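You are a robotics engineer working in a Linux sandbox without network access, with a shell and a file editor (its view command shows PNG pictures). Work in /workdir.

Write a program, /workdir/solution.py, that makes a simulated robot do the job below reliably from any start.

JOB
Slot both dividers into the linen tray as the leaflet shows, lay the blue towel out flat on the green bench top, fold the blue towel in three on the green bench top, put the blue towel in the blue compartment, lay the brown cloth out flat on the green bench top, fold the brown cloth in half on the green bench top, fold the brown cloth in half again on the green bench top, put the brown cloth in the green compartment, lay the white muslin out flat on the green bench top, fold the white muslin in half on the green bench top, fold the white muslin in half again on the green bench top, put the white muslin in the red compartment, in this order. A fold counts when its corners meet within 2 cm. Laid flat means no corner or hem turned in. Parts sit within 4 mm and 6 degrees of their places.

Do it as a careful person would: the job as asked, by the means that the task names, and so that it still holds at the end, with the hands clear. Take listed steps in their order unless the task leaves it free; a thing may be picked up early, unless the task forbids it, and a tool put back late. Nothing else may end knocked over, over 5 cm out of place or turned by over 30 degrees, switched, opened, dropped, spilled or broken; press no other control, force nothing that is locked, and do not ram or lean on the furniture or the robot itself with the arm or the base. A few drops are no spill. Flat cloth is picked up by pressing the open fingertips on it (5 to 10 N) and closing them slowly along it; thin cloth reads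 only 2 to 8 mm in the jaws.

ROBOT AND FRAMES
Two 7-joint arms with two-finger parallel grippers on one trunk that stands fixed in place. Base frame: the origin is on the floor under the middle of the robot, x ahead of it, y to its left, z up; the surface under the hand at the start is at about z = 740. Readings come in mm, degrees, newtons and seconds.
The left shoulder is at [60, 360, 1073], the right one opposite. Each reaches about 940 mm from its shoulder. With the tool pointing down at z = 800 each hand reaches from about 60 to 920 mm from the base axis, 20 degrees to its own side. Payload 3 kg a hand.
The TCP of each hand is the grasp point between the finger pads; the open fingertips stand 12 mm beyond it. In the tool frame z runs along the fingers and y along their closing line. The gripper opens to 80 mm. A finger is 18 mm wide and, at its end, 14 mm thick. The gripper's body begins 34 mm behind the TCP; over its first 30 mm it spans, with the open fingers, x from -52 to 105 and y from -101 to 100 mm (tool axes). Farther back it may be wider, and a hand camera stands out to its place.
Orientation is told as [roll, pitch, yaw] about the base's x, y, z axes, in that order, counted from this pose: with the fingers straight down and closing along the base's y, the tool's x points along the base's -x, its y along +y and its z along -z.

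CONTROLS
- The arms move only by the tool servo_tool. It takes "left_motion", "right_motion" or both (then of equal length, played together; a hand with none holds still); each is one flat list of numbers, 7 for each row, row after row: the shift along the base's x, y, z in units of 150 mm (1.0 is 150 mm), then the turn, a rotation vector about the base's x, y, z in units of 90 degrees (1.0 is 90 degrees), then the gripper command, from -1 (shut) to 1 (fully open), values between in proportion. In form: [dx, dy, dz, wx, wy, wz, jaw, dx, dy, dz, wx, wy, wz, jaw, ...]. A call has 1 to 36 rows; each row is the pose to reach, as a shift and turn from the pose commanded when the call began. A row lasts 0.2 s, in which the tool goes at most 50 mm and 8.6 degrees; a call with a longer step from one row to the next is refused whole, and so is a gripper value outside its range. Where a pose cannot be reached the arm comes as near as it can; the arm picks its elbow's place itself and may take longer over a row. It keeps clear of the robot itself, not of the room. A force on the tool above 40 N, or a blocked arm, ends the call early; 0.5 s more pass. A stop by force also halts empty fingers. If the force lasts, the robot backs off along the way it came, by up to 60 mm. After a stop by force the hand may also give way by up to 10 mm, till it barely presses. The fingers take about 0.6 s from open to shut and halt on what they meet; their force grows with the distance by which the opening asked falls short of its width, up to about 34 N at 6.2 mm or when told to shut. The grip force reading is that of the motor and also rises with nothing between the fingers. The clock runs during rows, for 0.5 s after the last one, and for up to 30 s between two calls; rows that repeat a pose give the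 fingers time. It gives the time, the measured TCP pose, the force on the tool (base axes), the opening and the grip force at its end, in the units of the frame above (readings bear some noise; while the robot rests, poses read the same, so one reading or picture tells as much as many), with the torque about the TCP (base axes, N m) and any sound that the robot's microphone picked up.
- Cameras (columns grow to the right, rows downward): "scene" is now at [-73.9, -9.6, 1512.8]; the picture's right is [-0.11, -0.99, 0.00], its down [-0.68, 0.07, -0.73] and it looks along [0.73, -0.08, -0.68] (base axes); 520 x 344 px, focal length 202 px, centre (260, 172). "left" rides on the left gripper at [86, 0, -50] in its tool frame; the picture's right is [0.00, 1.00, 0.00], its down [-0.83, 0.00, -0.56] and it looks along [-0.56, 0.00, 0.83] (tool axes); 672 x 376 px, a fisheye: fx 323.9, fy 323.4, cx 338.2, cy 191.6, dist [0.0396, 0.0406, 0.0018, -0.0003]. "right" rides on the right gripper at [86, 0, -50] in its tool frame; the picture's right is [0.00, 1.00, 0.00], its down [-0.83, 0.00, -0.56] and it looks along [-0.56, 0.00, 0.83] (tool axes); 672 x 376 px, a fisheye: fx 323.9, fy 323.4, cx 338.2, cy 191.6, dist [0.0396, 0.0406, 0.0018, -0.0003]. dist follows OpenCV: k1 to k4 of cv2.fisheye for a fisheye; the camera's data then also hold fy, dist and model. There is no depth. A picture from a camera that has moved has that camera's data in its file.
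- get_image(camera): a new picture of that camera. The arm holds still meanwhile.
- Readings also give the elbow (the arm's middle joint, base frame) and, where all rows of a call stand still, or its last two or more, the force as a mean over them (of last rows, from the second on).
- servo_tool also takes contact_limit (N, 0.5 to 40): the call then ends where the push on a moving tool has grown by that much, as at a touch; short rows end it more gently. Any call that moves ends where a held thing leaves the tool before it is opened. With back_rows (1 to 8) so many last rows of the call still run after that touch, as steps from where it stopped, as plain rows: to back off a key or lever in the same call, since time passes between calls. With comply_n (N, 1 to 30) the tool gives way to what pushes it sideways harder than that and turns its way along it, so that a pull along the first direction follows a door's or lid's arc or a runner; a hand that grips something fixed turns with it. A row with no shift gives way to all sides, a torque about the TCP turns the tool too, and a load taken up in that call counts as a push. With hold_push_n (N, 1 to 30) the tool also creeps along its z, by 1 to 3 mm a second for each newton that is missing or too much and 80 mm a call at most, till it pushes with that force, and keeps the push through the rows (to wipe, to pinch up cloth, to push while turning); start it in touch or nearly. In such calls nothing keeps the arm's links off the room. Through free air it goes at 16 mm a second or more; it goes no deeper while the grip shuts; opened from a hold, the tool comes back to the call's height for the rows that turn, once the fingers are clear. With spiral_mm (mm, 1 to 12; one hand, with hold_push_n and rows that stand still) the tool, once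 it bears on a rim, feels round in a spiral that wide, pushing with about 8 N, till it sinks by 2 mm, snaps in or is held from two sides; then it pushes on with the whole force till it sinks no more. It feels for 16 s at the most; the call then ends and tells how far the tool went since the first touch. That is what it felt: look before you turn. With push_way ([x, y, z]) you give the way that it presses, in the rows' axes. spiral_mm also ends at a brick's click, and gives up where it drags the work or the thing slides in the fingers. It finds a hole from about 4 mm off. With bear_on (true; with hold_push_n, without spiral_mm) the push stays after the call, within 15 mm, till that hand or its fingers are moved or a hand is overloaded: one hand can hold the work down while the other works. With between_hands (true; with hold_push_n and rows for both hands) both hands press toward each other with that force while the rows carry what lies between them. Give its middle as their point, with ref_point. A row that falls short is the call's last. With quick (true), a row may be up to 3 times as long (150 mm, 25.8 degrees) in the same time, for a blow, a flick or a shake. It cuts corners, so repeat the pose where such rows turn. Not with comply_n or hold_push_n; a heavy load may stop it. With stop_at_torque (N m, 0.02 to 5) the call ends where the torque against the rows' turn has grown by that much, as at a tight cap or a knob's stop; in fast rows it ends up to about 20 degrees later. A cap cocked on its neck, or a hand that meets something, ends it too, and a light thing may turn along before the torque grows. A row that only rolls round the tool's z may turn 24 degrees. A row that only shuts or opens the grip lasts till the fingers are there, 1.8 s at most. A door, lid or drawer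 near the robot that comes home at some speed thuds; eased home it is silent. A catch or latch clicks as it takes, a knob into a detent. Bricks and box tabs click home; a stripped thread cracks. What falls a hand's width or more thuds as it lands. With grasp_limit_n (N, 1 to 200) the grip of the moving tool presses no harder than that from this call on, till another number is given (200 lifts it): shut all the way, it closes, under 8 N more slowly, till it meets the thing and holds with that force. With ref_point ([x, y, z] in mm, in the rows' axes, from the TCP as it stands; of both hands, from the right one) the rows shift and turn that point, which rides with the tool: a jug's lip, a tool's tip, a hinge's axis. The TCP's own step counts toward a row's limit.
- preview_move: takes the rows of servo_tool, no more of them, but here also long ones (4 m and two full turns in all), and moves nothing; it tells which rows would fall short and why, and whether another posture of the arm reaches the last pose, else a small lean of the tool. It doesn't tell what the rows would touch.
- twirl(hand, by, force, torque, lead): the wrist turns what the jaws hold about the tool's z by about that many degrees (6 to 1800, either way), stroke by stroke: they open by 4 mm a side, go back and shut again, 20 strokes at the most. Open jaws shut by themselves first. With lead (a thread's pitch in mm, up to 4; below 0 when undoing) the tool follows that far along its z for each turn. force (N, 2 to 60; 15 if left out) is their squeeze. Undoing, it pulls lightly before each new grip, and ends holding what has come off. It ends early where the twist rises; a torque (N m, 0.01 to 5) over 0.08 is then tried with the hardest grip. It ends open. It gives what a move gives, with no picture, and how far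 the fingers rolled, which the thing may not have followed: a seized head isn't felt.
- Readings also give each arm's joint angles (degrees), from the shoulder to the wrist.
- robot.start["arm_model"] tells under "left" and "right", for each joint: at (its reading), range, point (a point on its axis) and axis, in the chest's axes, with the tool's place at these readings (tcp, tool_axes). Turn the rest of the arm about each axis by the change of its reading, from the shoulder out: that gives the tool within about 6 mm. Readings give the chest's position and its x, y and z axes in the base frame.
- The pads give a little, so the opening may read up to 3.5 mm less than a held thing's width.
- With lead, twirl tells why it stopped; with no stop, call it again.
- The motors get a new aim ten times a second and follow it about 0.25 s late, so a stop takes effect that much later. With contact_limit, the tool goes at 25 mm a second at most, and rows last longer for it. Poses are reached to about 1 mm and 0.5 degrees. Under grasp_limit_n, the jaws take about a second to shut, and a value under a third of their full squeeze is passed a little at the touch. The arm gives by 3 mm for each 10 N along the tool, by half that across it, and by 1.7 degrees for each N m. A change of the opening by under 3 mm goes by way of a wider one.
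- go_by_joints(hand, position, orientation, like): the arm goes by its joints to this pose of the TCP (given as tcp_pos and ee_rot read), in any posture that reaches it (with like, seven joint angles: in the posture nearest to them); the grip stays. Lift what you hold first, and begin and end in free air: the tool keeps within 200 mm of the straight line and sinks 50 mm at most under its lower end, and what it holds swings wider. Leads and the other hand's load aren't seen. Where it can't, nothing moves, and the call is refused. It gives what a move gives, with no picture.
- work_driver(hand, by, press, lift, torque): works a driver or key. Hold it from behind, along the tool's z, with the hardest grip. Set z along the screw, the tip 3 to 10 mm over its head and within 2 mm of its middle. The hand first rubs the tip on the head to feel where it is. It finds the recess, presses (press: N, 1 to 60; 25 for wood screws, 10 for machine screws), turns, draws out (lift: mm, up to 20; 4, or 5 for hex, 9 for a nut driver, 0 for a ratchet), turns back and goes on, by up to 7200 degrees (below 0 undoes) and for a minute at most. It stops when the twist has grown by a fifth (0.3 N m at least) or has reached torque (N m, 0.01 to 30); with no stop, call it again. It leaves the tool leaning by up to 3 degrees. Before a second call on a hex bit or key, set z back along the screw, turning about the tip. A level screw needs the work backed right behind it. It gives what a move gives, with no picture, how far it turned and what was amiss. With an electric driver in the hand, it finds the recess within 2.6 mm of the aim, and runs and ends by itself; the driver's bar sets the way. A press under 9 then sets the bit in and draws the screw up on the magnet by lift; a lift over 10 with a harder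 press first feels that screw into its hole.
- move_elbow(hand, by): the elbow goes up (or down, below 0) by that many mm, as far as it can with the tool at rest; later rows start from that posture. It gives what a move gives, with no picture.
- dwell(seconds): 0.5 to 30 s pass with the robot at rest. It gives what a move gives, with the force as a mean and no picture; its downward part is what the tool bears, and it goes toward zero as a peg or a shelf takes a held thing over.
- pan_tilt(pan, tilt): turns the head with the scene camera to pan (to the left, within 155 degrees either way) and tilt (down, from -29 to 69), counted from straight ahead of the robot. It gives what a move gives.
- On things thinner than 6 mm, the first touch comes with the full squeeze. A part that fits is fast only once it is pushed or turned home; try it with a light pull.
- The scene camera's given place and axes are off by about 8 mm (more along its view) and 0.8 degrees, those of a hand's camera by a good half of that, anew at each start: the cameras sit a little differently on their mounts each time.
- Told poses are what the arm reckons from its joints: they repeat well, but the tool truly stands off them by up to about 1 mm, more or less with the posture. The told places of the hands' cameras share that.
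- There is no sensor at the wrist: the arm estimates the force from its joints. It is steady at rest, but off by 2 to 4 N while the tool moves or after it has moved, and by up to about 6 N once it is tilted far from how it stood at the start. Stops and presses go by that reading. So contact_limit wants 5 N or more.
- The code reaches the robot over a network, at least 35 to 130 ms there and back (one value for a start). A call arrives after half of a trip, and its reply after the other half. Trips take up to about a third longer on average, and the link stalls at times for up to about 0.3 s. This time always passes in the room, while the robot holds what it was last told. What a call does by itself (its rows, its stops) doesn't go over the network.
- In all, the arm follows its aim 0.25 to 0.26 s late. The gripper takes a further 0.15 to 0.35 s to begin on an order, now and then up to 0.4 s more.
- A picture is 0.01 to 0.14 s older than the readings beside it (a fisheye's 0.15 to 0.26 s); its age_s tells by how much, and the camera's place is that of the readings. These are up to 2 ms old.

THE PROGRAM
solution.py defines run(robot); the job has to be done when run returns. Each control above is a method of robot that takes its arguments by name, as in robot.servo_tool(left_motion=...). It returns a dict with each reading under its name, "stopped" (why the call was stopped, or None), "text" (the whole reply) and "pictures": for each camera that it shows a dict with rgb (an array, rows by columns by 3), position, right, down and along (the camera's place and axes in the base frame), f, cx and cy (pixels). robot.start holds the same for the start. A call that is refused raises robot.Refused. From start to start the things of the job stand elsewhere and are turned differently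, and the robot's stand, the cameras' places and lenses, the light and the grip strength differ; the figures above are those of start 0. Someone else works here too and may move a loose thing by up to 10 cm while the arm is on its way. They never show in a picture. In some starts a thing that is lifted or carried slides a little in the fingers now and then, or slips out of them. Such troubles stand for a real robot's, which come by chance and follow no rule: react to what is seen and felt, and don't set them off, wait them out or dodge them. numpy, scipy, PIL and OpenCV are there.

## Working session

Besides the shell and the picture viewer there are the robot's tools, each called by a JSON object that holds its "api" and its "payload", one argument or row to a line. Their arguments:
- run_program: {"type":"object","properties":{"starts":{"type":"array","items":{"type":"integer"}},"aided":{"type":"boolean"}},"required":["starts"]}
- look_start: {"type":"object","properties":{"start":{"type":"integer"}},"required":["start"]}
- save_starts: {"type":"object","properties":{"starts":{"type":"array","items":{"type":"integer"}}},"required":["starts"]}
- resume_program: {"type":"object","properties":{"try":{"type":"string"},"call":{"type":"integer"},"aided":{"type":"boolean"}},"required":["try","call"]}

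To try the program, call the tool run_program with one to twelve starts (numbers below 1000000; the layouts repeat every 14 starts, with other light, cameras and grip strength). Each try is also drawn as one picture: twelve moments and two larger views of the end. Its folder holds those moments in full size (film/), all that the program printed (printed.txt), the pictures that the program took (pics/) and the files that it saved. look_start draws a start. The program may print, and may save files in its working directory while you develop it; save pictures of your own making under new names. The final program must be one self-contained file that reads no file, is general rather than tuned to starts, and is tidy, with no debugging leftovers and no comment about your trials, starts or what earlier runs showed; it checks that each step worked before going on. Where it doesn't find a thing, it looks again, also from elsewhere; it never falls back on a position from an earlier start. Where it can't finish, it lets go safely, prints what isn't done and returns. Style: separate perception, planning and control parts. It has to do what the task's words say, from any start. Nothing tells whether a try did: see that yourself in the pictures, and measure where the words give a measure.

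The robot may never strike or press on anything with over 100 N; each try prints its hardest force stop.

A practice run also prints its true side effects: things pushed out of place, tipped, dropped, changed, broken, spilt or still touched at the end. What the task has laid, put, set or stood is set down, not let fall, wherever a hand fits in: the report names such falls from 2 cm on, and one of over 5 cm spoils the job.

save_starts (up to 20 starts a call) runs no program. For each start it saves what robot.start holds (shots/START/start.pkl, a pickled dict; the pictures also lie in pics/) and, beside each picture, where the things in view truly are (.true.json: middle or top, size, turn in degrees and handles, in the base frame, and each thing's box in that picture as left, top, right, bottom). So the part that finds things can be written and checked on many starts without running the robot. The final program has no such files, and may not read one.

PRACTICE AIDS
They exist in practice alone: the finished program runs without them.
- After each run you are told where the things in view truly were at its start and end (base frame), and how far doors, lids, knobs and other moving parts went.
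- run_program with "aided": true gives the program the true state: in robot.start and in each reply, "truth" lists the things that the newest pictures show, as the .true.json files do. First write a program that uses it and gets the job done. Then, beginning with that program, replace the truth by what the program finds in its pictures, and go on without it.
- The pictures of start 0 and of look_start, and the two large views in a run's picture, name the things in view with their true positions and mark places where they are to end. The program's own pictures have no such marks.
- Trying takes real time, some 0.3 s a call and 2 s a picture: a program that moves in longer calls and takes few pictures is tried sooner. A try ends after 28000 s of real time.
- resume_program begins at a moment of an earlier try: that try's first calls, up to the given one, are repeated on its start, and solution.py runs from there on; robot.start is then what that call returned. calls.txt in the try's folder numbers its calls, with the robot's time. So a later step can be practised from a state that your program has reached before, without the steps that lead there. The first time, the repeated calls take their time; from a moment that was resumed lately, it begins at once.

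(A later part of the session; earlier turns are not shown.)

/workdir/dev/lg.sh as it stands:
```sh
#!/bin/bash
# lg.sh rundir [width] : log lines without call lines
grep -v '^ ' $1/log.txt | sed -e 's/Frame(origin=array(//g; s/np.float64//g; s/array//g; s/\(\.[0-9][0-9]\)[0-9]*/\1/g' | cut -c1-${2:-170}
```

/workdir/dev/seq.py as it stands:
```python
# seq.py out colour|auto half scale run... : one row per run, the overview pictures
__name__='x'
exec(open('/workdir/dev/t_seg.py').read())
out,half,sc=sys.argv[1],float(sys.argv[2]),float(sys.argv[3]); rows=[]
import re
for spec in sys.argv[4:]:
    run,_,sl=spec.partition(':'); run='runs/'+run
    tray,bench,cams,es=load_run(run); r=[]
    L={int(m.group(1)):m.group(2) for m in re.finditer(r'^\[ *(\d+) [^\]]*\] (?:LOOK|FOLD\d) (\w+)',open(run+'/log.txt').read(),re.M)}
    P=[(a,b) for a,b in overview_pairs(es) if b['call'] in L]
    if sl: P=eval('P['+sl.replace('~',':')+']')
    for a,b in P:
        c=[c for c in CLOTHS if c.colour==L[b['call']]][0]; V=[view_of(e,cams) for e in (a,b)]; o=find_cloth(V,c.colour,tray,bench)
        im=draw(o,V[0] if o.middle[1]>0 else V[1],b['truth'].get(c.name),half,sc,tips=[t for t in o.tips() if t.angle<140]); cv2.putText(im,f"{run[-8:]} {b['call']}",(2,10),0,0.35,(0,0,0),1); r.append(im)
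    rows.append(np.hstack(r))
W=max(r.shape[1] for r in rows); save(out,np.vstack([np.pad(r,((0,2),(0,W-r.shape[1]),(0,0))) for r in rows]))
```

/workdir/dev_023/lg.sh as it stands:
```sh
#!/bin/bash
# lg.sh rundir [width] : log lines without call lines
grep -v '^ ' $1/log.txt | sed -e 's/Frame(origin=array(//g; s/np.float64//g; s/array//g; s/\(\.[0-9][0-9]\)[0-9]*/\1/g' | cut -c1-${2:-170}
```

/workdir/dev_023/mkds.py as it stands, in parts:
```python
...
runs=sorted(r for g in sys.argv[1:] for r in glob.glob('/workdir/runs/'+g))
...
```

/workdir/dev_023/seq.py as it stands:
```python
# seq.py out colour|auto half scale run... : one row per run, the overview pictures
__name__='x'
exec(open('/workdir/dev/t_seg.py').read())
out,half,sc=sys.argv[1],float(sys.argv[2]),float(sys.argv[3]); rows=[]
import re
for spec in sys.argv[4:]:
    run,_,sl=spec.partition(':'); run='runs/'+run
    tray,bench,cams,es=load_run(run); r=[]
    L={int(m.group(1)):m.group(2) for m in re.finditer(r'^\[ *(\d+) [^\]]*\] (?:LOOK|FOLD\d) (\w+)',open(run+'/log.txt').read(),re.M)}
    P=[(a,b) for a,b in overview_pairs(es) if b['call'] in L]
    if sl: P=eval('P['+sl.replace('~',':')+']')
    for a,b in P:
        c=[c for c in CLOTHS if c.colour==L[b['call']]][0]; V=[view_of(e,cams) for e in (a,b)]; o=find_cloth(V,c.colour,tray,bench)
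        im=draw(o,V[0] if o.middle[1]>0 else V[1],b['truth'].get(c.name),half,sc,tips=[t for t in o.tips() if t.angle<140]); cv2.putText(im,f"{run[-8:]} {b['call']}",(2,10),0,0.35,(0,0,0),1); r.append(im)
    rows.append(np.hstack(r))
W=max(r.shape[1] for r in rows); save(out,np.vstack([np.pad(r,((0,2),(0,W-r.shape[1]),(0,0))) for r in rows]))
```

```bash
cd /workdir; dev/lg.sh runs/029_start2 220 | grep -v "pressed\|half"| head -32; python3 dev/seq.py v/m.png 270 0.62 '029_start2'
```

```text
[  0     0s w  525] RESUMED 015_start2 224.4
[  3   226s w  531] LOOK blue area 0.97 [ 704.2 -102.3] yaw -0.6 [401.2 299.2 408.4 291.1] gaps [2.6 7.1 6.3 5. ] wavy 7 ([[846, 105, 741], [559, 99, 741], [562, -310, 743], [850, -305, 741]], 0.97, 752.0)
[  3   226s w  531] edge [320.8  29.8] turn 88.5 [30.1 67.3]
[  3   226s w  531] shove [30.1 67.3] 88 {'left': ([748.1, -16.9]), 'right': ([ 580.7, -188.9])}
[ 11   241s w  589] LOOK blue area 0.91 [736.7 -44.5] yaw 0.0 [299.9 363.4 271.4 417.9] gaps [12.9  2.9  2.4  4.8] wavy 17 ([[543, 120, 741], [521, -172, 741], [900, -227, 741], [953, 58, 741]], 0.94, 759.0)
[ 11   241s w  589] edge [ 23.8 -23.2] turn 9.0 [4.6 8.9]
[ 11   241s w  589] shove [4.6 8.9] 9 {'left': ([754.,  68.])}
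[ 19   251s w  620] LOOK blue area 0.94 [738.9 -38.3] yaw 0.0 [289.  386.9 298.9 397. ] gaps [3.8 4.7 3.7 2.9] wavy 5 ([[538, 117, 741], [521, -172, 741], [930, -195, 743], [940, 96, 741]], 0.97, 751.0)
[ 19   251s w  620] edge [3.1 0.2] turn 0.5 [1.8 2.9]
[ 28   265s w  665] clamp {'left': (2.0, 41.6, ([516.7, 101.8, 749.9]), ([0.8, 0.2, 3.1])), 'right': (2.0, 40.8, ([ 517.4, -152.3,  750.9]), ([ 2. , -1.4,  7.5]))}
[ 30   265s w  668] clamped ([[516, 115, 751], [501, -169, 759], [912, -200, 743], [928, 92, 741]], 0.98, 759.0)
[ 32   266s w  678] pulled ([[455, 116, 748], [439, -170, 752], [852, -202, 743], [870, 90, 741]], 0.99, 753.0)
[ 35   270s w  695] back [852.9 -25.3] None ([[584, 115, 816], [584, -168, 832], [852, -202, 743], [870, 90, 741]], 0.77, 832.0)
[ 36   272s w  705] over {'left': (1.8, 41.1, ([688.6, 101.8, 780.2]), ([-1.2, -0.6,  0.5])), 'right': (2.0, 41.1, ([ 688. , -152.2,  779.7]), ([ 0.6, -1.8,  0.6]))}
[ 42   277s w  724] LOOK blue area 0.68 [721.4 -43.9] yaw 0.6 [303.7 269.1 289.4 290.9] gaps [10.3  0.5  4.3  1.5] wavy 9 ([[705, 116, 742], [722, -172, 745], [852, -202, 743], [870, 90, 741]], 0.69, 753.0)
[ 42   277s w  724] FOLDED 0.65 off [7.7 2.9] [289, 293, 133, 167, 350, 301]
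[ 42   277s w  724] edge [51.7 54.9] turn -0.7 [-49.5   8.9]
[ 42   277s w  724] shove [-49.5   8.9] -1 {'right': ([610., -36.])}
[ 50   288s w  756] LOOK blue area 0.65 [677.6 -36.5] yaw 0.0 [304.2 258.4 287.1 283.6] gaps [6.2 1.7 4.7 1. ] wavy 9 ([[658, 124, 742], [670, -164, 745], [800, -196, 743], [823, 94, 741]], 0.68, 753.0)
[ 50   288s w  756] edge [7.2 3.8] turn 0.5 [-1.3  1. ]
[ 59   302s w  809] clamp {'left': (8.5, 31.6, ([516.1, 116.9, 748.5]), ([ 0.7,  0.1, -0.3])), 'right': (2.5, 41.2, ([ 514.4, -152.5,  749.6]), ([ 1.7, -1.5,  5.4]))}
[ 61   302s w  812] clamped ([[629, 126, 741], [638, -167, 745], [771, -199, 743], [797, 93, 741]], 0.68, 757.0)
[ 63   304s w  823] pulled ([[568, 126, 741], [580, -165, 745], [712, -197, 743], [736, 93, 741]], 0.68, 755.0)
[ 66   308s w  845] back [726.2 -17.8] None ([[574, 127, 741], [587, -164, 745], [712, -197, 743], [736, 93, 741]], 0.45, 826.0)
[ 67   310s w  858] over {'left': (3.0, 8.1, ([698.5, 115.9, 781.5]), ([-2. , -0.1,  0.9])), 'right': (2.5, 41.2, ([ 698.2, -152.3,  780.3]), ([2.4, 0.1, 1.3]))}
[ 73   315s w  877] LOOK blue area 0.36 [657.9 -31.8] yaw -0.7 [316.  134.1 322.4 146.2] gaps [12.1  1.3  8.6 15.8] wavy 14 ([[599, 129, 741], [588, -164, 745], [712, -197, 741], [738, 95, 741]], 0.37, 755.0)
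[ 73   315s w  877] FOLDED 1.0 off [ 0.1 23.5] [293, 293, 128, 143, 345, 299]
[ 73   315s w  877] Traceback (most recent call last):
<run_path>.Setback: the fold is not neat

[ 73   315s w  877] END
```

View /workdir/v/m.png

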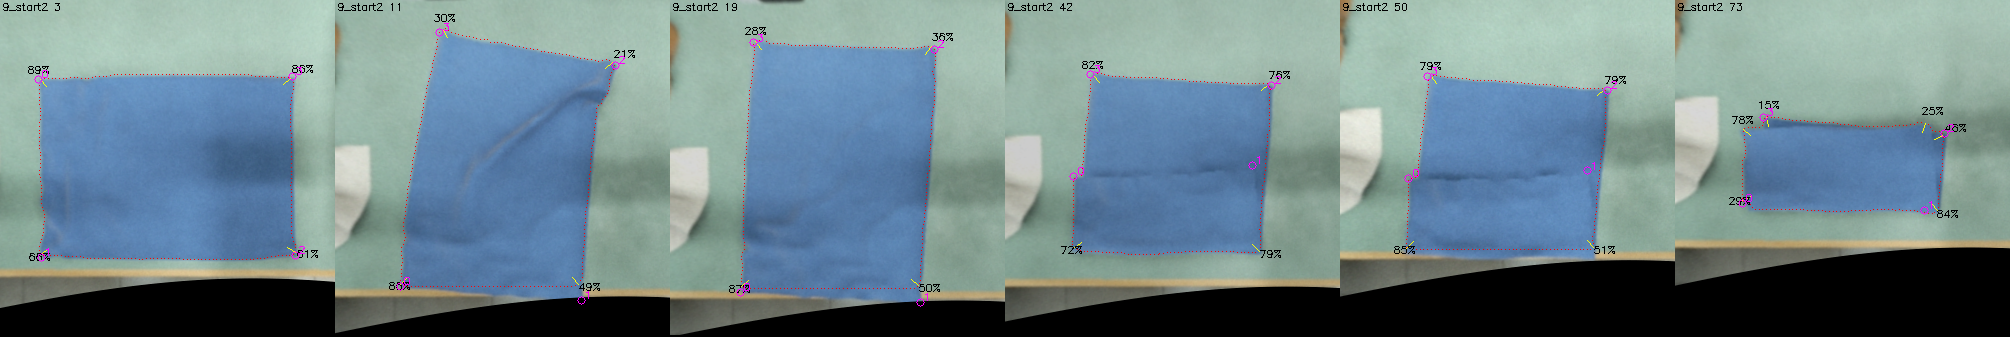

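```bash
cd /workdir
cat dev/mkds.py dev/t_tip.py dev/t_seg.py dev/ds.py | cut -c1-260; grep -l "leaves\|left the\|slip" runs/0*/log.txt | head; grep -h "STOP" runs/02[3]*/log.txt | sed 's/.*STOP//' | cut -c1-70 | sed 's/[0-9.]\+/N/g' | sort | uniq -c | sort -rn | head
```

```text
# mkds.py RUNGLOB... : tips with labels -> ds/RUN.pkl
__name__='x'
import sys,os,glob,pickle
from multiprocessing import get_context
exec(open('/workdir/dev/t_seg.py').read())
def one(run):
    out=f'/workdir/ds/{os.path.basename(run)}.pkl'
    if not os.path.exists(run+'/cal.pkl') or not os.path.exists(run+'/truth.txt'): return 0
    tray,bench,cams,es=load_run(run); R=[]; last={}
    for a,b in overview_pairs(es):
        V=None
        for c in CLOTHS:
            t=b['truth'].get(c.name)
            if not t: continue
            K=np.array(t['own_corners'])
            if c.name in last and np.abs(last[c.name]-K).max()<6: continue
            if K[:,1].mean()<tray.origin[1]+190 or K[:,2].min()<730: continue
            last[c.name]=K; V=V or [view_of(e,cams) for e in (a,b)]
            o=find_cloth(V,c.colour,tray,bench)
            if o is None or abs(o.area/np.prod(c.size)-t['lies_open'])>0.1: continue
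            R.append(dict(run=os.path.basename(run),call=b['call'],colour=c.colour,K=K,open=t['lies_open'],area=o.area/np.prod(c.size),middle=o.middle,tips=[dict(vars(x)) for x in o.tips()],files=(a['file'],b['file'])))
    pickle.dump(R,open(out,'wb')); return len(R)
os.makedirs('/workdir/ds',exist_ok=True)
runs=sorted(r for g in sys.argv[1:] for r in glob.glob('/workdir/runs/'+g))
import os
pids=[]
for k in range(4):
    pid=os.fork()
    if pid==0:
        cv2.setNumThreads(1)
        for r in runs[k::4]: print(os.path.basename(r),one(r),end='; ',flush=True)
        os._exit(0)
    pids.append(pid)
for p in pids: os.waitpid(p,0)
import pickle,glob,numpy as np,sys
from scipy.optimize import minimize
R=[r for f in sorted(glob.glob('/workdir/ds/*.pkl')) for r in pickle.load(open(f,'rb'))]
def lab(r,t):
    d=np.linalg.norm(r['K'][:,:2]-t['xy'],axis=1); i=d.argmin(); return i if d[i]<14 else None
def feats(r,t):
    a=t['angle']; return [1,abs(a-88)/30,max(a-110,0)/30,max(60-a,0)/30,min(t['bluntness'],6)/2,np.log(min(t['runs'])/30),np.log(max(t['runs'])/30),np.log(t['mottle']+0.02)+2.5,np.log(t['parallax']+1),np.linalg.norm(t['xy']-r['middle'])/np.sqrt(r['area']*(123e
N='1 |a-88| a>110 a<60 blunt runmin runmax mottle parallax radius'.split()
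D=[(r,t) for r in R if r['open']<0.88 for t in r['tips'] if t['angle']<145]
X=np.array([feats(*d) for d in D]); y=np.array([lab(*d) is not None for d in D],float)
def fit(X,y): return minimize(lambda w:np.logaddexp(0,-(2*y-1)*(X@w)).sum()+0.3*w[1:]@w[1:],np.zeros(X.shape[1])).x
if __name__=='__main__':
    print(len(R),len(D),y.mean()); w=fit(X,y); print(dict(zip(N,w.round(2))))
    g=np.array([int(r['run'].split('start')[1])%4 for r,t in D]); p=np.zeros(len(y))
    for k in range(4): p[g==k]=1/(1+np.exp(-X[g==k]@fit(X[g!=k],y[g!=k])))
    print('logloss',-np.mean(y*np.log(p)+(1-y)*np.log(1-p)))
    for lo,hi in ((0,.05),(.05,.15),(.15,.3),(.3,.5),(.5,.7),(.7,.85),(.85,1)): m=(p>=lo)&(p<hi); print(lo,hi,m.sum(),y[m].mean().round(2))
    for lo,hi in ((0,.42),(.42,.6),(.6,.88)):
        S=[r for r in R if lo<=r['open']<hi]; vis=[len({lab(r,t) for t in r['tips'] if t['angle']<145}-{None}) for r in S]
        top=[]; 
        for r in S:
            I=[i for i,d in enumerate(D) if d[0] is r]; I.sort(key=lambda i:-p[i]); top.append([y[i] for i in I[:2]]+[0]*(2-len(I[:2])))
        print(lo,hi,len(S),'visible corners',np.bincount(vis,minlength=5),'top1,top2',np.mean(top,0).round(2))
exec(open('/workdir/dev/ds.py').read()); load('p0_head','p1_geom','p2a_view','p2b_tray','p2c_cloth')
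def draw(o,view,truth=None,half=190,sc=1.0,tips=None,centre=None):
    c=o.middle if centre is None else centre
    g=Grid.around(c,half,1/sc); im=view.sample(g.points(741))[0]; im=np.ascontiguousarray(np.clip(im*min(1.6,150/np.median(im)),0,255).astype('uint8')[::-1,::-1])
    P=lambda xy:(int(round((c[1]+half-xy[1])*sc))-1,int(round((c[0]+half-xy[0])*sc))-1)
    for q in o.rim[::3]: cv2.circle(im,P(q),0,(255,0,0),-1)
    for k,t in enumerate(o.tips() if tips is None else tips):
        cv2.line(im,P(t.xy),P(t.xy+15*t.inward),(255,255,0),1); cv2.putText(im,f'{t.angle:.0f}' if not t.chance else f'{t.chance*100:.0f}%',P(t.xy-14*t.inward+[0,10]),0,0.35,(0,0,0),1)
    if truth:
        for k,q in enumerate(truth['own_corners']): cv2.circle(im,P(q),4,(255,0,255) if q[2]<746 else (0,255,255),1); cv2.putText(im,str(k),P(np.array(q[:2])+[3,-5]),0,0.35,(255,0,255),1)
    return im
if __name__=='__main__':
  rows=[]
  for run in ('011_start10','011_start4','011_start9'):
    tray,bench,cams,es=load_run('runs/'+run); a,b=overview_pairs(es)[0]
    V=[view_of(e,cams) for e in (a,b)]; r=[]
    for c in CLOTHS:
        t0=time.time(); o=find_cloth(V,c.colour,tray,bench); T=o.tips(); print(run,c.name,o.area,time.time()-t0)
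        for t in T: print('   ',t.xy.round(),round(t.angle),round(t.bluntness,1),t.runs,round(t.mottle,3),round(t.parallax,1),round(min(dist(t.xy,q[:2]) for q in b['truth'][c.name]['own_corners'])))
        r.append(draw(o,V[0] if o.middle[1]>0 else V[1],b['truth'][c.name],160,1.2))
    rows.append(np.hstack(r))
  save('v/m.png',np.vstack(rows))
exec(open('/workdir/dev/off.py').read())
def load_run(run):
    """-> tray, bench, list of (call, cam, View, truth)"""
    t,b,c=pickle.load(open(f'{run}/cal.pkl','rb'))
    cams={}
    for h in c: cams[h]=Camera(); cams[h].__dict__.update(c[h])
    files=[f for f in sorted(glob.glob(f'{run}/pics/*.png'),key=lambda f:int(os.path.basename(f).split('_')[0])) if not os.path.basename(f).startswith('000')]
    lines=[l.split(' ',2) for l in open(f'{run}/truth.txt')] if os.path.exists(f'{run}/truth.txt') else []
    out=[]
    if lines and len(files)>len(lines): files=files[-len(lines):]
    for i,f in enumerate(files):
        cam=f[:-4].split('_')[-1]
        tr=json.loads(lines[i][2]) if i<len(lines) else {}
        out.append(dict(file=f,call=int(lines[i][0]) if i<len(lines) else -1,cam=cam,truth=tr))
    return Frame(**t),Frame(**b),cams,out
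def view_of(e,cams,op=80): return View(pic(e['file']),cams[e['cam']],op)
def overview_pairs(es):
    P=[]
    for a,b in zip(es,es[1:]):
        if a['cam']=='left' and b['cam']=='right':
            pa=json.load(open(a['file'][:-4]+'.json'))['position']; pb=json.load(open(b['file'][:-4]+'.json'))['position']
            if abs(pa[2]-pb[2])<40 and abs(pa[0]-pb[0])<70 and 200<pa[1]-pb[1]<450: P.append((a,b))
    return P
runs/012_start2/log.txt
runs/012_start3/log.txt
runs/015_start1/log.txt
     77  stopped in row N (right hand): the force on the tool changed by as mu
     33  stopped in row N (left hand): the force on the tool changed by as muc
      7  stopped in row N (right hand): the force on the tool changed by as m
      2  stopped in row N (left hand): the force on the tool passed its limit 
      1  stopped in row N (left hand): the force on the tool changed by as mu
```

```bash
cd /workdir; wc -l dev/*.py; ls runs
```

```text
    86 dev/base0.py
    23 dev/ds.py
    46 dev/e_a.py
    11 dev/e_cal.py
    24 dev/e_dev.py
     7 dev/e_div.py
    15 dev/e_f.py
   213 dev/e_g.py
    90 dev/e_h.py
    31 dev/e_i.py
    28 dev/e_j.py
     6 dev/e_k.py
   111 dev/e_lib.py
    58 dev/e_sq.py
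    39 dev/harness.py
    16 dev/kinks.py
    20 dev/mkcal.py
    34 dev/mkds.py
    13 dev/mont.py
    16 dev/off.py
    68 dev/p0_head.py
    64 dev/p1_geom.py
   197 dev/p2a_view.py
   171 dev/p2b_tray.py
   132 dev/p2c_cloth.py
    92 dev/p2d_panel.py
   200 dev/p3a_pose.py
   184 dev/p3b_cloth.py
   120 dev/p3c_fold.py
   138 dev/p4a_arms.py
    79 dev/p4b_handling.py
   142 dev/p5a_job.py
   245 dev/p5b_cloth.py
    16 dev/seq.py
    23 dev/t_cal.py
    28 dev/t_cal2.py
     6 dev/t_cal3.py
    22 dev/t_col.py
    19 dev/t_div.py
    10 dev/t_div2.py
    22 dev/t_seg.py
    23 dev/t_tip.py
  2888 total
002_start0
003_start0
003_start3
003_start6
004_start0
004_start3
004_start6
005_start0
005_start1
005_start2
005_start3
005_start4
005_start5
005_start6
005_start7
006_start2
006_start7
007_start1
007_start3
007_start5
007_start7
008_start0
008_start1
008_start12
008_start13
008_start3
008_start8
009_start0
009_start1
009_start12
009_start13
009_start5
009_start8
010_start1
010_start13
010_start3
010_start5
010_start8
011_start10
011_start2
011_start4
011_start9
012_start0
012_start1
012_start10
012_start11
012_start2
012_start3
012_start4
012_start5
012_start6
012_start7
012_start8
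012_start9
013_start8
014_start7
015_start0
015_start1
015_start10
015_start11
015_start2
015_start3
015_start4
015_start5
015_start6
015_start7
015_start8
015_start9
016_start6
017_start6
018_start6
019_start6
020_start6
021_start6
022_start6
023_start0
023_start1
023_start10
023_start11
023_start2
023_start3
023_start4
023_start5
023_start6
023_start7
023_start8
023_start9
024_start6
025_start6
026_start6
027_start6
028_start6
029_start2
```

```bash
cd /workdir/dev; cat p0_head.py p1_geom.py p2a_view.py
```

```text
"""Fit the dividers into the linen tray, then spread, fold and stow three cloths.

Lengths are in mm, angles in degrees, forces in N; places are in the robot's base frame.
The file has four parts: geometry, perception, planning and control. The job follows them.
"""
import itertools
from dataclasses import dataclass, replace

import cv2
import numpy as np
from scipy import ndimage
from scipy.optimize import least_squares
from scipy.spatial.transform import Rotation

# The robot
HANDS = ("left", "right")
SIDE = {"left": 1.0, "right": -1.0}
SHOULDER = {"left": np.array([60.0, 360.0, 1073.0]), "right": np.array([60.0, -360.0, 1073.0])}
WRIST_REACH, WRIST_BEHIND_TCP, WRIST_ASIDE = 715.0, 207.0, 88.0
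WRIST_TURN = (-203.0, 113.0)
FINGERTIP, FULLY_OPEN = 12.0, 80.0
GRIPPER_UNDERSIDE = [(x, y, -34.0) for x, half in ((-52, 60), (0, 101), (105, 60)) for y in (-half, half)]
HAND_BALLS = np.array([(0, -70, -62, 36), (0, 70, -62, 36), (0, 0, -70, 52), (75, -35, -60, 36),
                       (75, 35, -60, 36), (0, 0, -140, 58), (0, 0, -215, 62)], float)
CAMERA_IN_TOOL, CAMERA_SQUINT = np.array([86.0, 0.0, -50.0]), 34.0

# The bench, the tray and its dividers
BENCH_Z, BENCH_WIDTH, BENCH_RIM = 740.0, 1176.0, 12.0
BACK_LIMIT, EDGE_CLEARANCE = 958.0, 2.5
CLAMP_PITCH, BITE = 55.0, 21.0
TRAY_HALF, TRAY_INNER_HALF = 186.0, 178.0
TRAY_FLOOR_Z, TRAY_RIM_Z = BENCH_Z + 6.0, BENCH_Z + 40.0
PATCH_NEAR, PATCH_FAR = 12.0, 171.0
COMPARTMENT_MIDDLE = 91.5
DIVIDER_THICKNESS, DIVIDER_HEIGHT = 10.0, 42.0


@dataclass(frozen=True)
class Divider:
    """A divider, its place in the tray's frame, and where along it the fingers may hold it."""
    name: str
    length: float
    place: tuple
    turn: float
    holds: tuple


DIVIDERS = (Divider("long divider", 354.0, (0.0, 0.0), 0.0, (28.0, -28.0)),
            Divider("short divider", 171.0, (0.0, COMPARTMENT_MIDDLE), 90.0, (0, 25, -25, 45, -45)))


@dataclass(frozen=True)
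class Cloth:
    """A cloth, its size, the layers that each fold makes, and its place in the tray's frame."""
    name: str
    colour: str
    size: tuple
    folds: tuple
    compartment: str
    place: tuple


CLOTHS = (Cloth("blue towel", "blue", (415.0, 297.0), (3,), "blue", (0.0, -COMPARTMENT_MIDDLE)),
          Cloth("brown cloth", "brown", (277.0, 277.0), (2, 2), "green",
                (COMPARTMENT_MIDDLE, COMPARTMENT_MIDDLE)),
          Cloth("white muslin", "white", (277.0, 277.0), (2, 2), "red",
                (-COMPARTMENT_MIDDLE, COMPARTMENT_MIDDLE)))
CLOTH_COLOURS = tuple(cloth.colour for cloth in CLOTHS)


# ----------------------------------------------------------------------------------------------
# Geometry
# ----------------------------------------------------------------------------------------------

UP = np.array([0.0, 0.0, 1.0])
FINGERS_DOWN = np.diag([-1.0, 1.0, -1.0])


def unit(v):
    v = np.asarray(v, float)
    return v / max(np.linalg.norm(v), 1e-9)


def heading(degrees):
    return np.array([np.cos(np.radians(degrees)), np.sin(np.radians(degrees))])


def bearing(v):
    return float(np.degrees(np.arctan2(v[1], v[0])))


def left_of(v):
    return np.array([-v[1], v[0]])


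def wrap(angle, period=360.0):
    return (angle + period / 2) % period - period / 2


def dist(a, b):
    return float(np.linalg.norm(np.asarray(a, float) - np.asarray(b, float)))


def at_height(xy, z):
    xy = np.asarray(xy, float)
    return np.concatenate([xy[..., :2], np.full(xy.shape[:-1] + (1,), z)], axis=-1)


def rotation(vector_degrees):
    return Rotation.from_rotvec(np.asarray(vector_degrees, float), degrees=True).as_matrix()


def fit_line(points):
    """The middle of the points, and their direction from the first toward the last."""
    middle = points.mean(axis=0)
    direction = np.linalg.svd(points - middle, full_matrices=False)[2][0]
    return middle, direction if direction @ (points[-1] - points[0]) >= 0 else -direction


@dataclass
class Frame:
    """A place and a turn in the plane of the bench."""
    origin: np.ndarray
    yaw: float

    def world(self, local):
        local, x = np.asarray(local, float), heading(self.yaw)
        return self.origin + local[..., :1] * x + local[..., 1:2] * left_of(x)

    def local(self, world):
        x = heading(self.yaw)
        return (np.asarray(world, float)[..., :2] - self.origin) @ np.array([x, left_of(x)]).T


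# ----------------------------------------------------------------------------------------------
# Perception
# ----------------------------------------------------------------------------------------------

# Colours as log(red/green), log(blue/green), counted from the green of the bench top.
TINT = {"bench": (0.0, 0.0), "wood": (0.40, -0.34), "red patch": (0.92, -0.05),
        "green patch": (-0.26, -0.28), "blue patch": (-0.21, 0.45),
        "blue": (-0.17, 0.41), "brown": (0.43, -0.33), "white": (0.17, 0.04)}


class Camera:
    """What has been learnt of a camera: the errors of its told pose, and its colour cast.

    `mount` holds a shift and a turn in the camera's axes, then the arm's tilt about x and y.
    """
    MOUNT_SPREAD = (4.0, 4.0, 4.0, 0.45, 0.45, 0.45, 0.3, 0.3)

    def __init__(self):
        self.mount = np.zeros(8)
        self.bench_chroma = np.zeros(2)

    def learn_cast(self, view):
        self.bench_chroma = np.zeros(2)
        rgb, shown = view.sample(Grid(550, 1000, -450, 450, 4.0).points(BENCH_Z))
        tints, commonest = view.tint(rgb[shown]), np.array([-0.19, -0.10])
        for radius in (0.2, 0.12, 0.08, 0.06):
            near = np.linalg.norm(tints - commonest, axis=1) < radius
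            if near.sum() > 50:
                commonest = np.median(tints[near], axis=0)
        self.bench_chroma = commonest


class View:
    """One picture, and the mapping between it and the room."""

    def __init__(self, picture, camera, opening=None):
        self.picture, self.camera = picture, camera
        self.told_axes = Rotation.from_matrix(
            np.array([picture[k] for k in ("right", "down", "along")], float).T).as_matrix()
        self.rgb = np.asarray(picture["rgb"], np.float32)
        self.free = self._outside_fingers(opening)

    @property
    def position(self):
        return self.picture["position"] + self.told_axes @ self.camera.mount[:3]

    def _pixels(self, in_camera):
        p = self.picture
        radius = np.maximum(np.hypot(in_camera[..., 0], in_camera[..., 1]), 1e-9)
        angle = np.minimum(np.arctan2(radius, in_camera[..., 2]), 1.5)
        if p.get("model") == "fisheye":
            bent = angle * np.polyval(list(p["dist"])[::-1] + [1.0], angle ** 2)
        else:
            bent = np.tan(angle)
        focal = np.array([p["f"], p.get("fy", p["f"])])
        return in_camera[..., :2] * (bent / radius)[..., None] * focal + [p["cx"], p["cy"]]

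    def project(self, points):
        mount = self.camera.mount
        axes = rotation([*mount[6:], 0.0]) @ self.told_axes @ rotation(mount[3:6])
        return self._pixels((points - self.position) @ axes) - 0.5

    def slid_to(self, points, z):
        """Where the lines of sight through these points cross a height."""
        rays = points - self.position
        return self.position + rays * (z - self.position[2]) / rays[..., 2:]

    def _outside_fingers(self, opening):
        free = np.ones(self.rgb.shape[:2], np.uint8)
        if opening is not None:
            camera_axes = np.array([[0, 1, 0], [-0.83, 0, -0.56], [-0.56, 0, 0.83]]).T
            for side in (-1, 1):
                box = [(x, side * (opening / 2 + y), z) for x in (-16, 16)
                       for y, z in ((-8, 16), (22, 16), (42, -36), (-8, -36))]
                outline = self._pixels((np.array(box) - CAMERA_IN_TOOL) @ camera_axes)
                cv2.fillConvexPoly(free, cv2.convexHull(outline.astype(np.int32)), 0)
        free[[0, -1], :] = free[:, [0, -1]] = 0
        return free

    def sample(self, points):
        """Colours at a 2-D array of points in the room, and which of them the picture shows."""
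        x, y = np.moveaxis(self.project(points).astype(np.float32), -1, 0)
        return (cv2.remap(self.rgb, x, y, cv2.INTER_LINEAR),
                cv2.remap(self.free, x, y, cv2.INTER_NEAREST) > 0)

    def tint(self, rgb):
        """Colour ratios, which are much the same in light and in shade."""
        log = np.log(rgb + 4.0)
        return log[..., ::2] - log[..., 1:2] - self.camera.bench_chroma

    def mismatch(self, rgb, name):
        """How far colours are from a named one. Overexposure makes it paler."""
        fullness = np.where(rgb.max(axis=-1, keepdims=True) > 248, 0.7, 1.0)
        return np.linalg.norm(self.tint(rgb) - fullness * TINT[name], axis=-1)

    def coloured(self, points, name, tolerance):
        rgb, shown = self.sample(points)
        return shown & (self.mismatch(cv2.blur(rgb, (3, 3)), name) < tolerance)


class Grid:
    """A level raster: rows run along x, columns along y."""

    def __init__(self, x0, x1, y0, y1, step):
        self.first, self.step = np.array([x0, y0], float), step
        self.xy = np.stack(np.meshgrid(np.arange(x0, x1, step), np.arange(y0, y1, step),
                                       indexing="ij"), axis=-1).astype(float)

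    @classmethod
    def around(cls, xy, half, step):
        return cls(xy[0] - half, xy[0] + half, xy[1] - half, xy[1] + half, step)

    def points(self, z):
        return at_height(self.xy, z)

    def at(self, raster, xy):
        cell = np.moveaxis((np.asarray(xy) - self.first) / self.step, -1, 0)
        return ndimage.map_coordinates(raster.astype(np.float32), cell, order=1)


def blobs(mask, least=1):
    """The connected parts of a mask, largest first."""
    count, labels, stats, _ = cv2.connectedComponentsWithStats(mask.astype(np.uint8))
    order = 1 + np.argsort(-stats[1:count, cv2.CC_STAT_AREA])
    return [labels == i for i in order if stats[i, cv2.CC_STAT_AREA] >= least]


def opened(mask, size):
    disc = cv2.getStructuringElement(cv2.MORPH_ELLIPSE, (size, size))
    return cv2.morphologyEx(mask.astype(np.uint8), cv2.MORPH_OPEN, disc) > 0


def find_edges(view, points, outward, inside, outside, search):
    """Look along `outward` from each point for the step between two colours.

    Gives which points have such a step, and the pixels of those steps.
    """
    pixel = np.median(np.linalg.norm(points - view.position, axis=1)) / view.picture["f"]
    offsets = np.arange(-search - 3 * pixel, search + 3 * pixel, pixel / 4)
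    lines = points[:, None] + offsets[:, None] * outward[:, None]
    rgb, shown = view.sample(lines)
    change = np.subtract(TINT[outside], TINT[inside])
    share = (view.tint(rgb) - TINT[inside]) @ change / (change @ change)
    slope = ndimage.gaussian_filter1d(np.clip(share, -0.2, 1.2), 4, axis=1, order=1)
    rows = np.arange(len(points))
    peak = 10 + np.argmax(slope[:, 10:-10], axis=1)
    before, after = rgb[rows, peak - 10], rgb[rows, peak + 10]
    found = (shown[rows, peak - 10] & shown[rows, peak + 10]
             & (view.mismatch(before, inside) < 0.22) & (view.mismatch(after, outside) < 0.35))
    across = rgb[rows[:, None], peak[:, None] + np.arange(-10, 11)] - before[:, None]
    step = after - before
    mixed = np.einsum("nkc,nc->nk", across, step) / (np.sum(step ** 2, axis=1)[:, None] + 1e-6)
    where = offsets[peak] + (0.5 - mixed).sum(axis=1) * pixel / 4
    found &= np.abs(where - offsets[peak]) < 1.5 * pixel
    return found, view.project(points + where[:, None] * outward)[found]


def along_edges(edges, spacing):
    """Points on (start, end) edges with their normals, which point to the edge's right."""
    points, normals = [], []
    for start, end in np.asarray(edges, float):
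        count = max(int(dist(start, end) / spacing), 2)
        points += list(start + np.linspace(0.06, 0.94, count)[:, None] * (end - start))
        normals += [-left_of(unit(end - start))] * count
    return np.array(points), np.array(normals)


def box_edges(x0, x1, y0, y1):
    corners = [(x0, y0), (x1, y0), (x1, y1), (x0, y1)]
    return list(zip(corners, corners[1:] + corners[:1]))


class EdgeMatch:
    """Points of a model's edges, paired with the edges that one view shows."""

    def __init__(self, view, frame, z, local, normals, inside, outside, search):
        self.view, self.z, self.local, self.pixels, self.normals = view, z, local[:0], None, None
        if len(local) == 0:
            return
        points = at_height(frame.world(local), z)
        outward = at_height(frame.world(normals) - frame.origin, 0.0)
        found, self.pixels = find_edges(view, points, outward, inside, outside, search)
        tangent = view.project(points + np.cross(UP, outward)) - view.project(points)
        tangent = tangent[found] / np.linalg.norm(tangent[found], axis=1, keepdims=True)
        self.local, self.normals = local[found], tangent[:, ::-1] * [1, -1]

    def errors(self, frame):
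        if len(self.local) == 0:
            return np.zeros(0)
        pixels = self.view.project(at_height(frame.world(self.local), self.z))
        return np.sum((pixels - self.pixels) * self.normals, axis=1)


def robust_fit(errors, start, scale):
    return least_squares(errors, start, loss="cauchy", f_scale=scale, max_nfev=25).x
```

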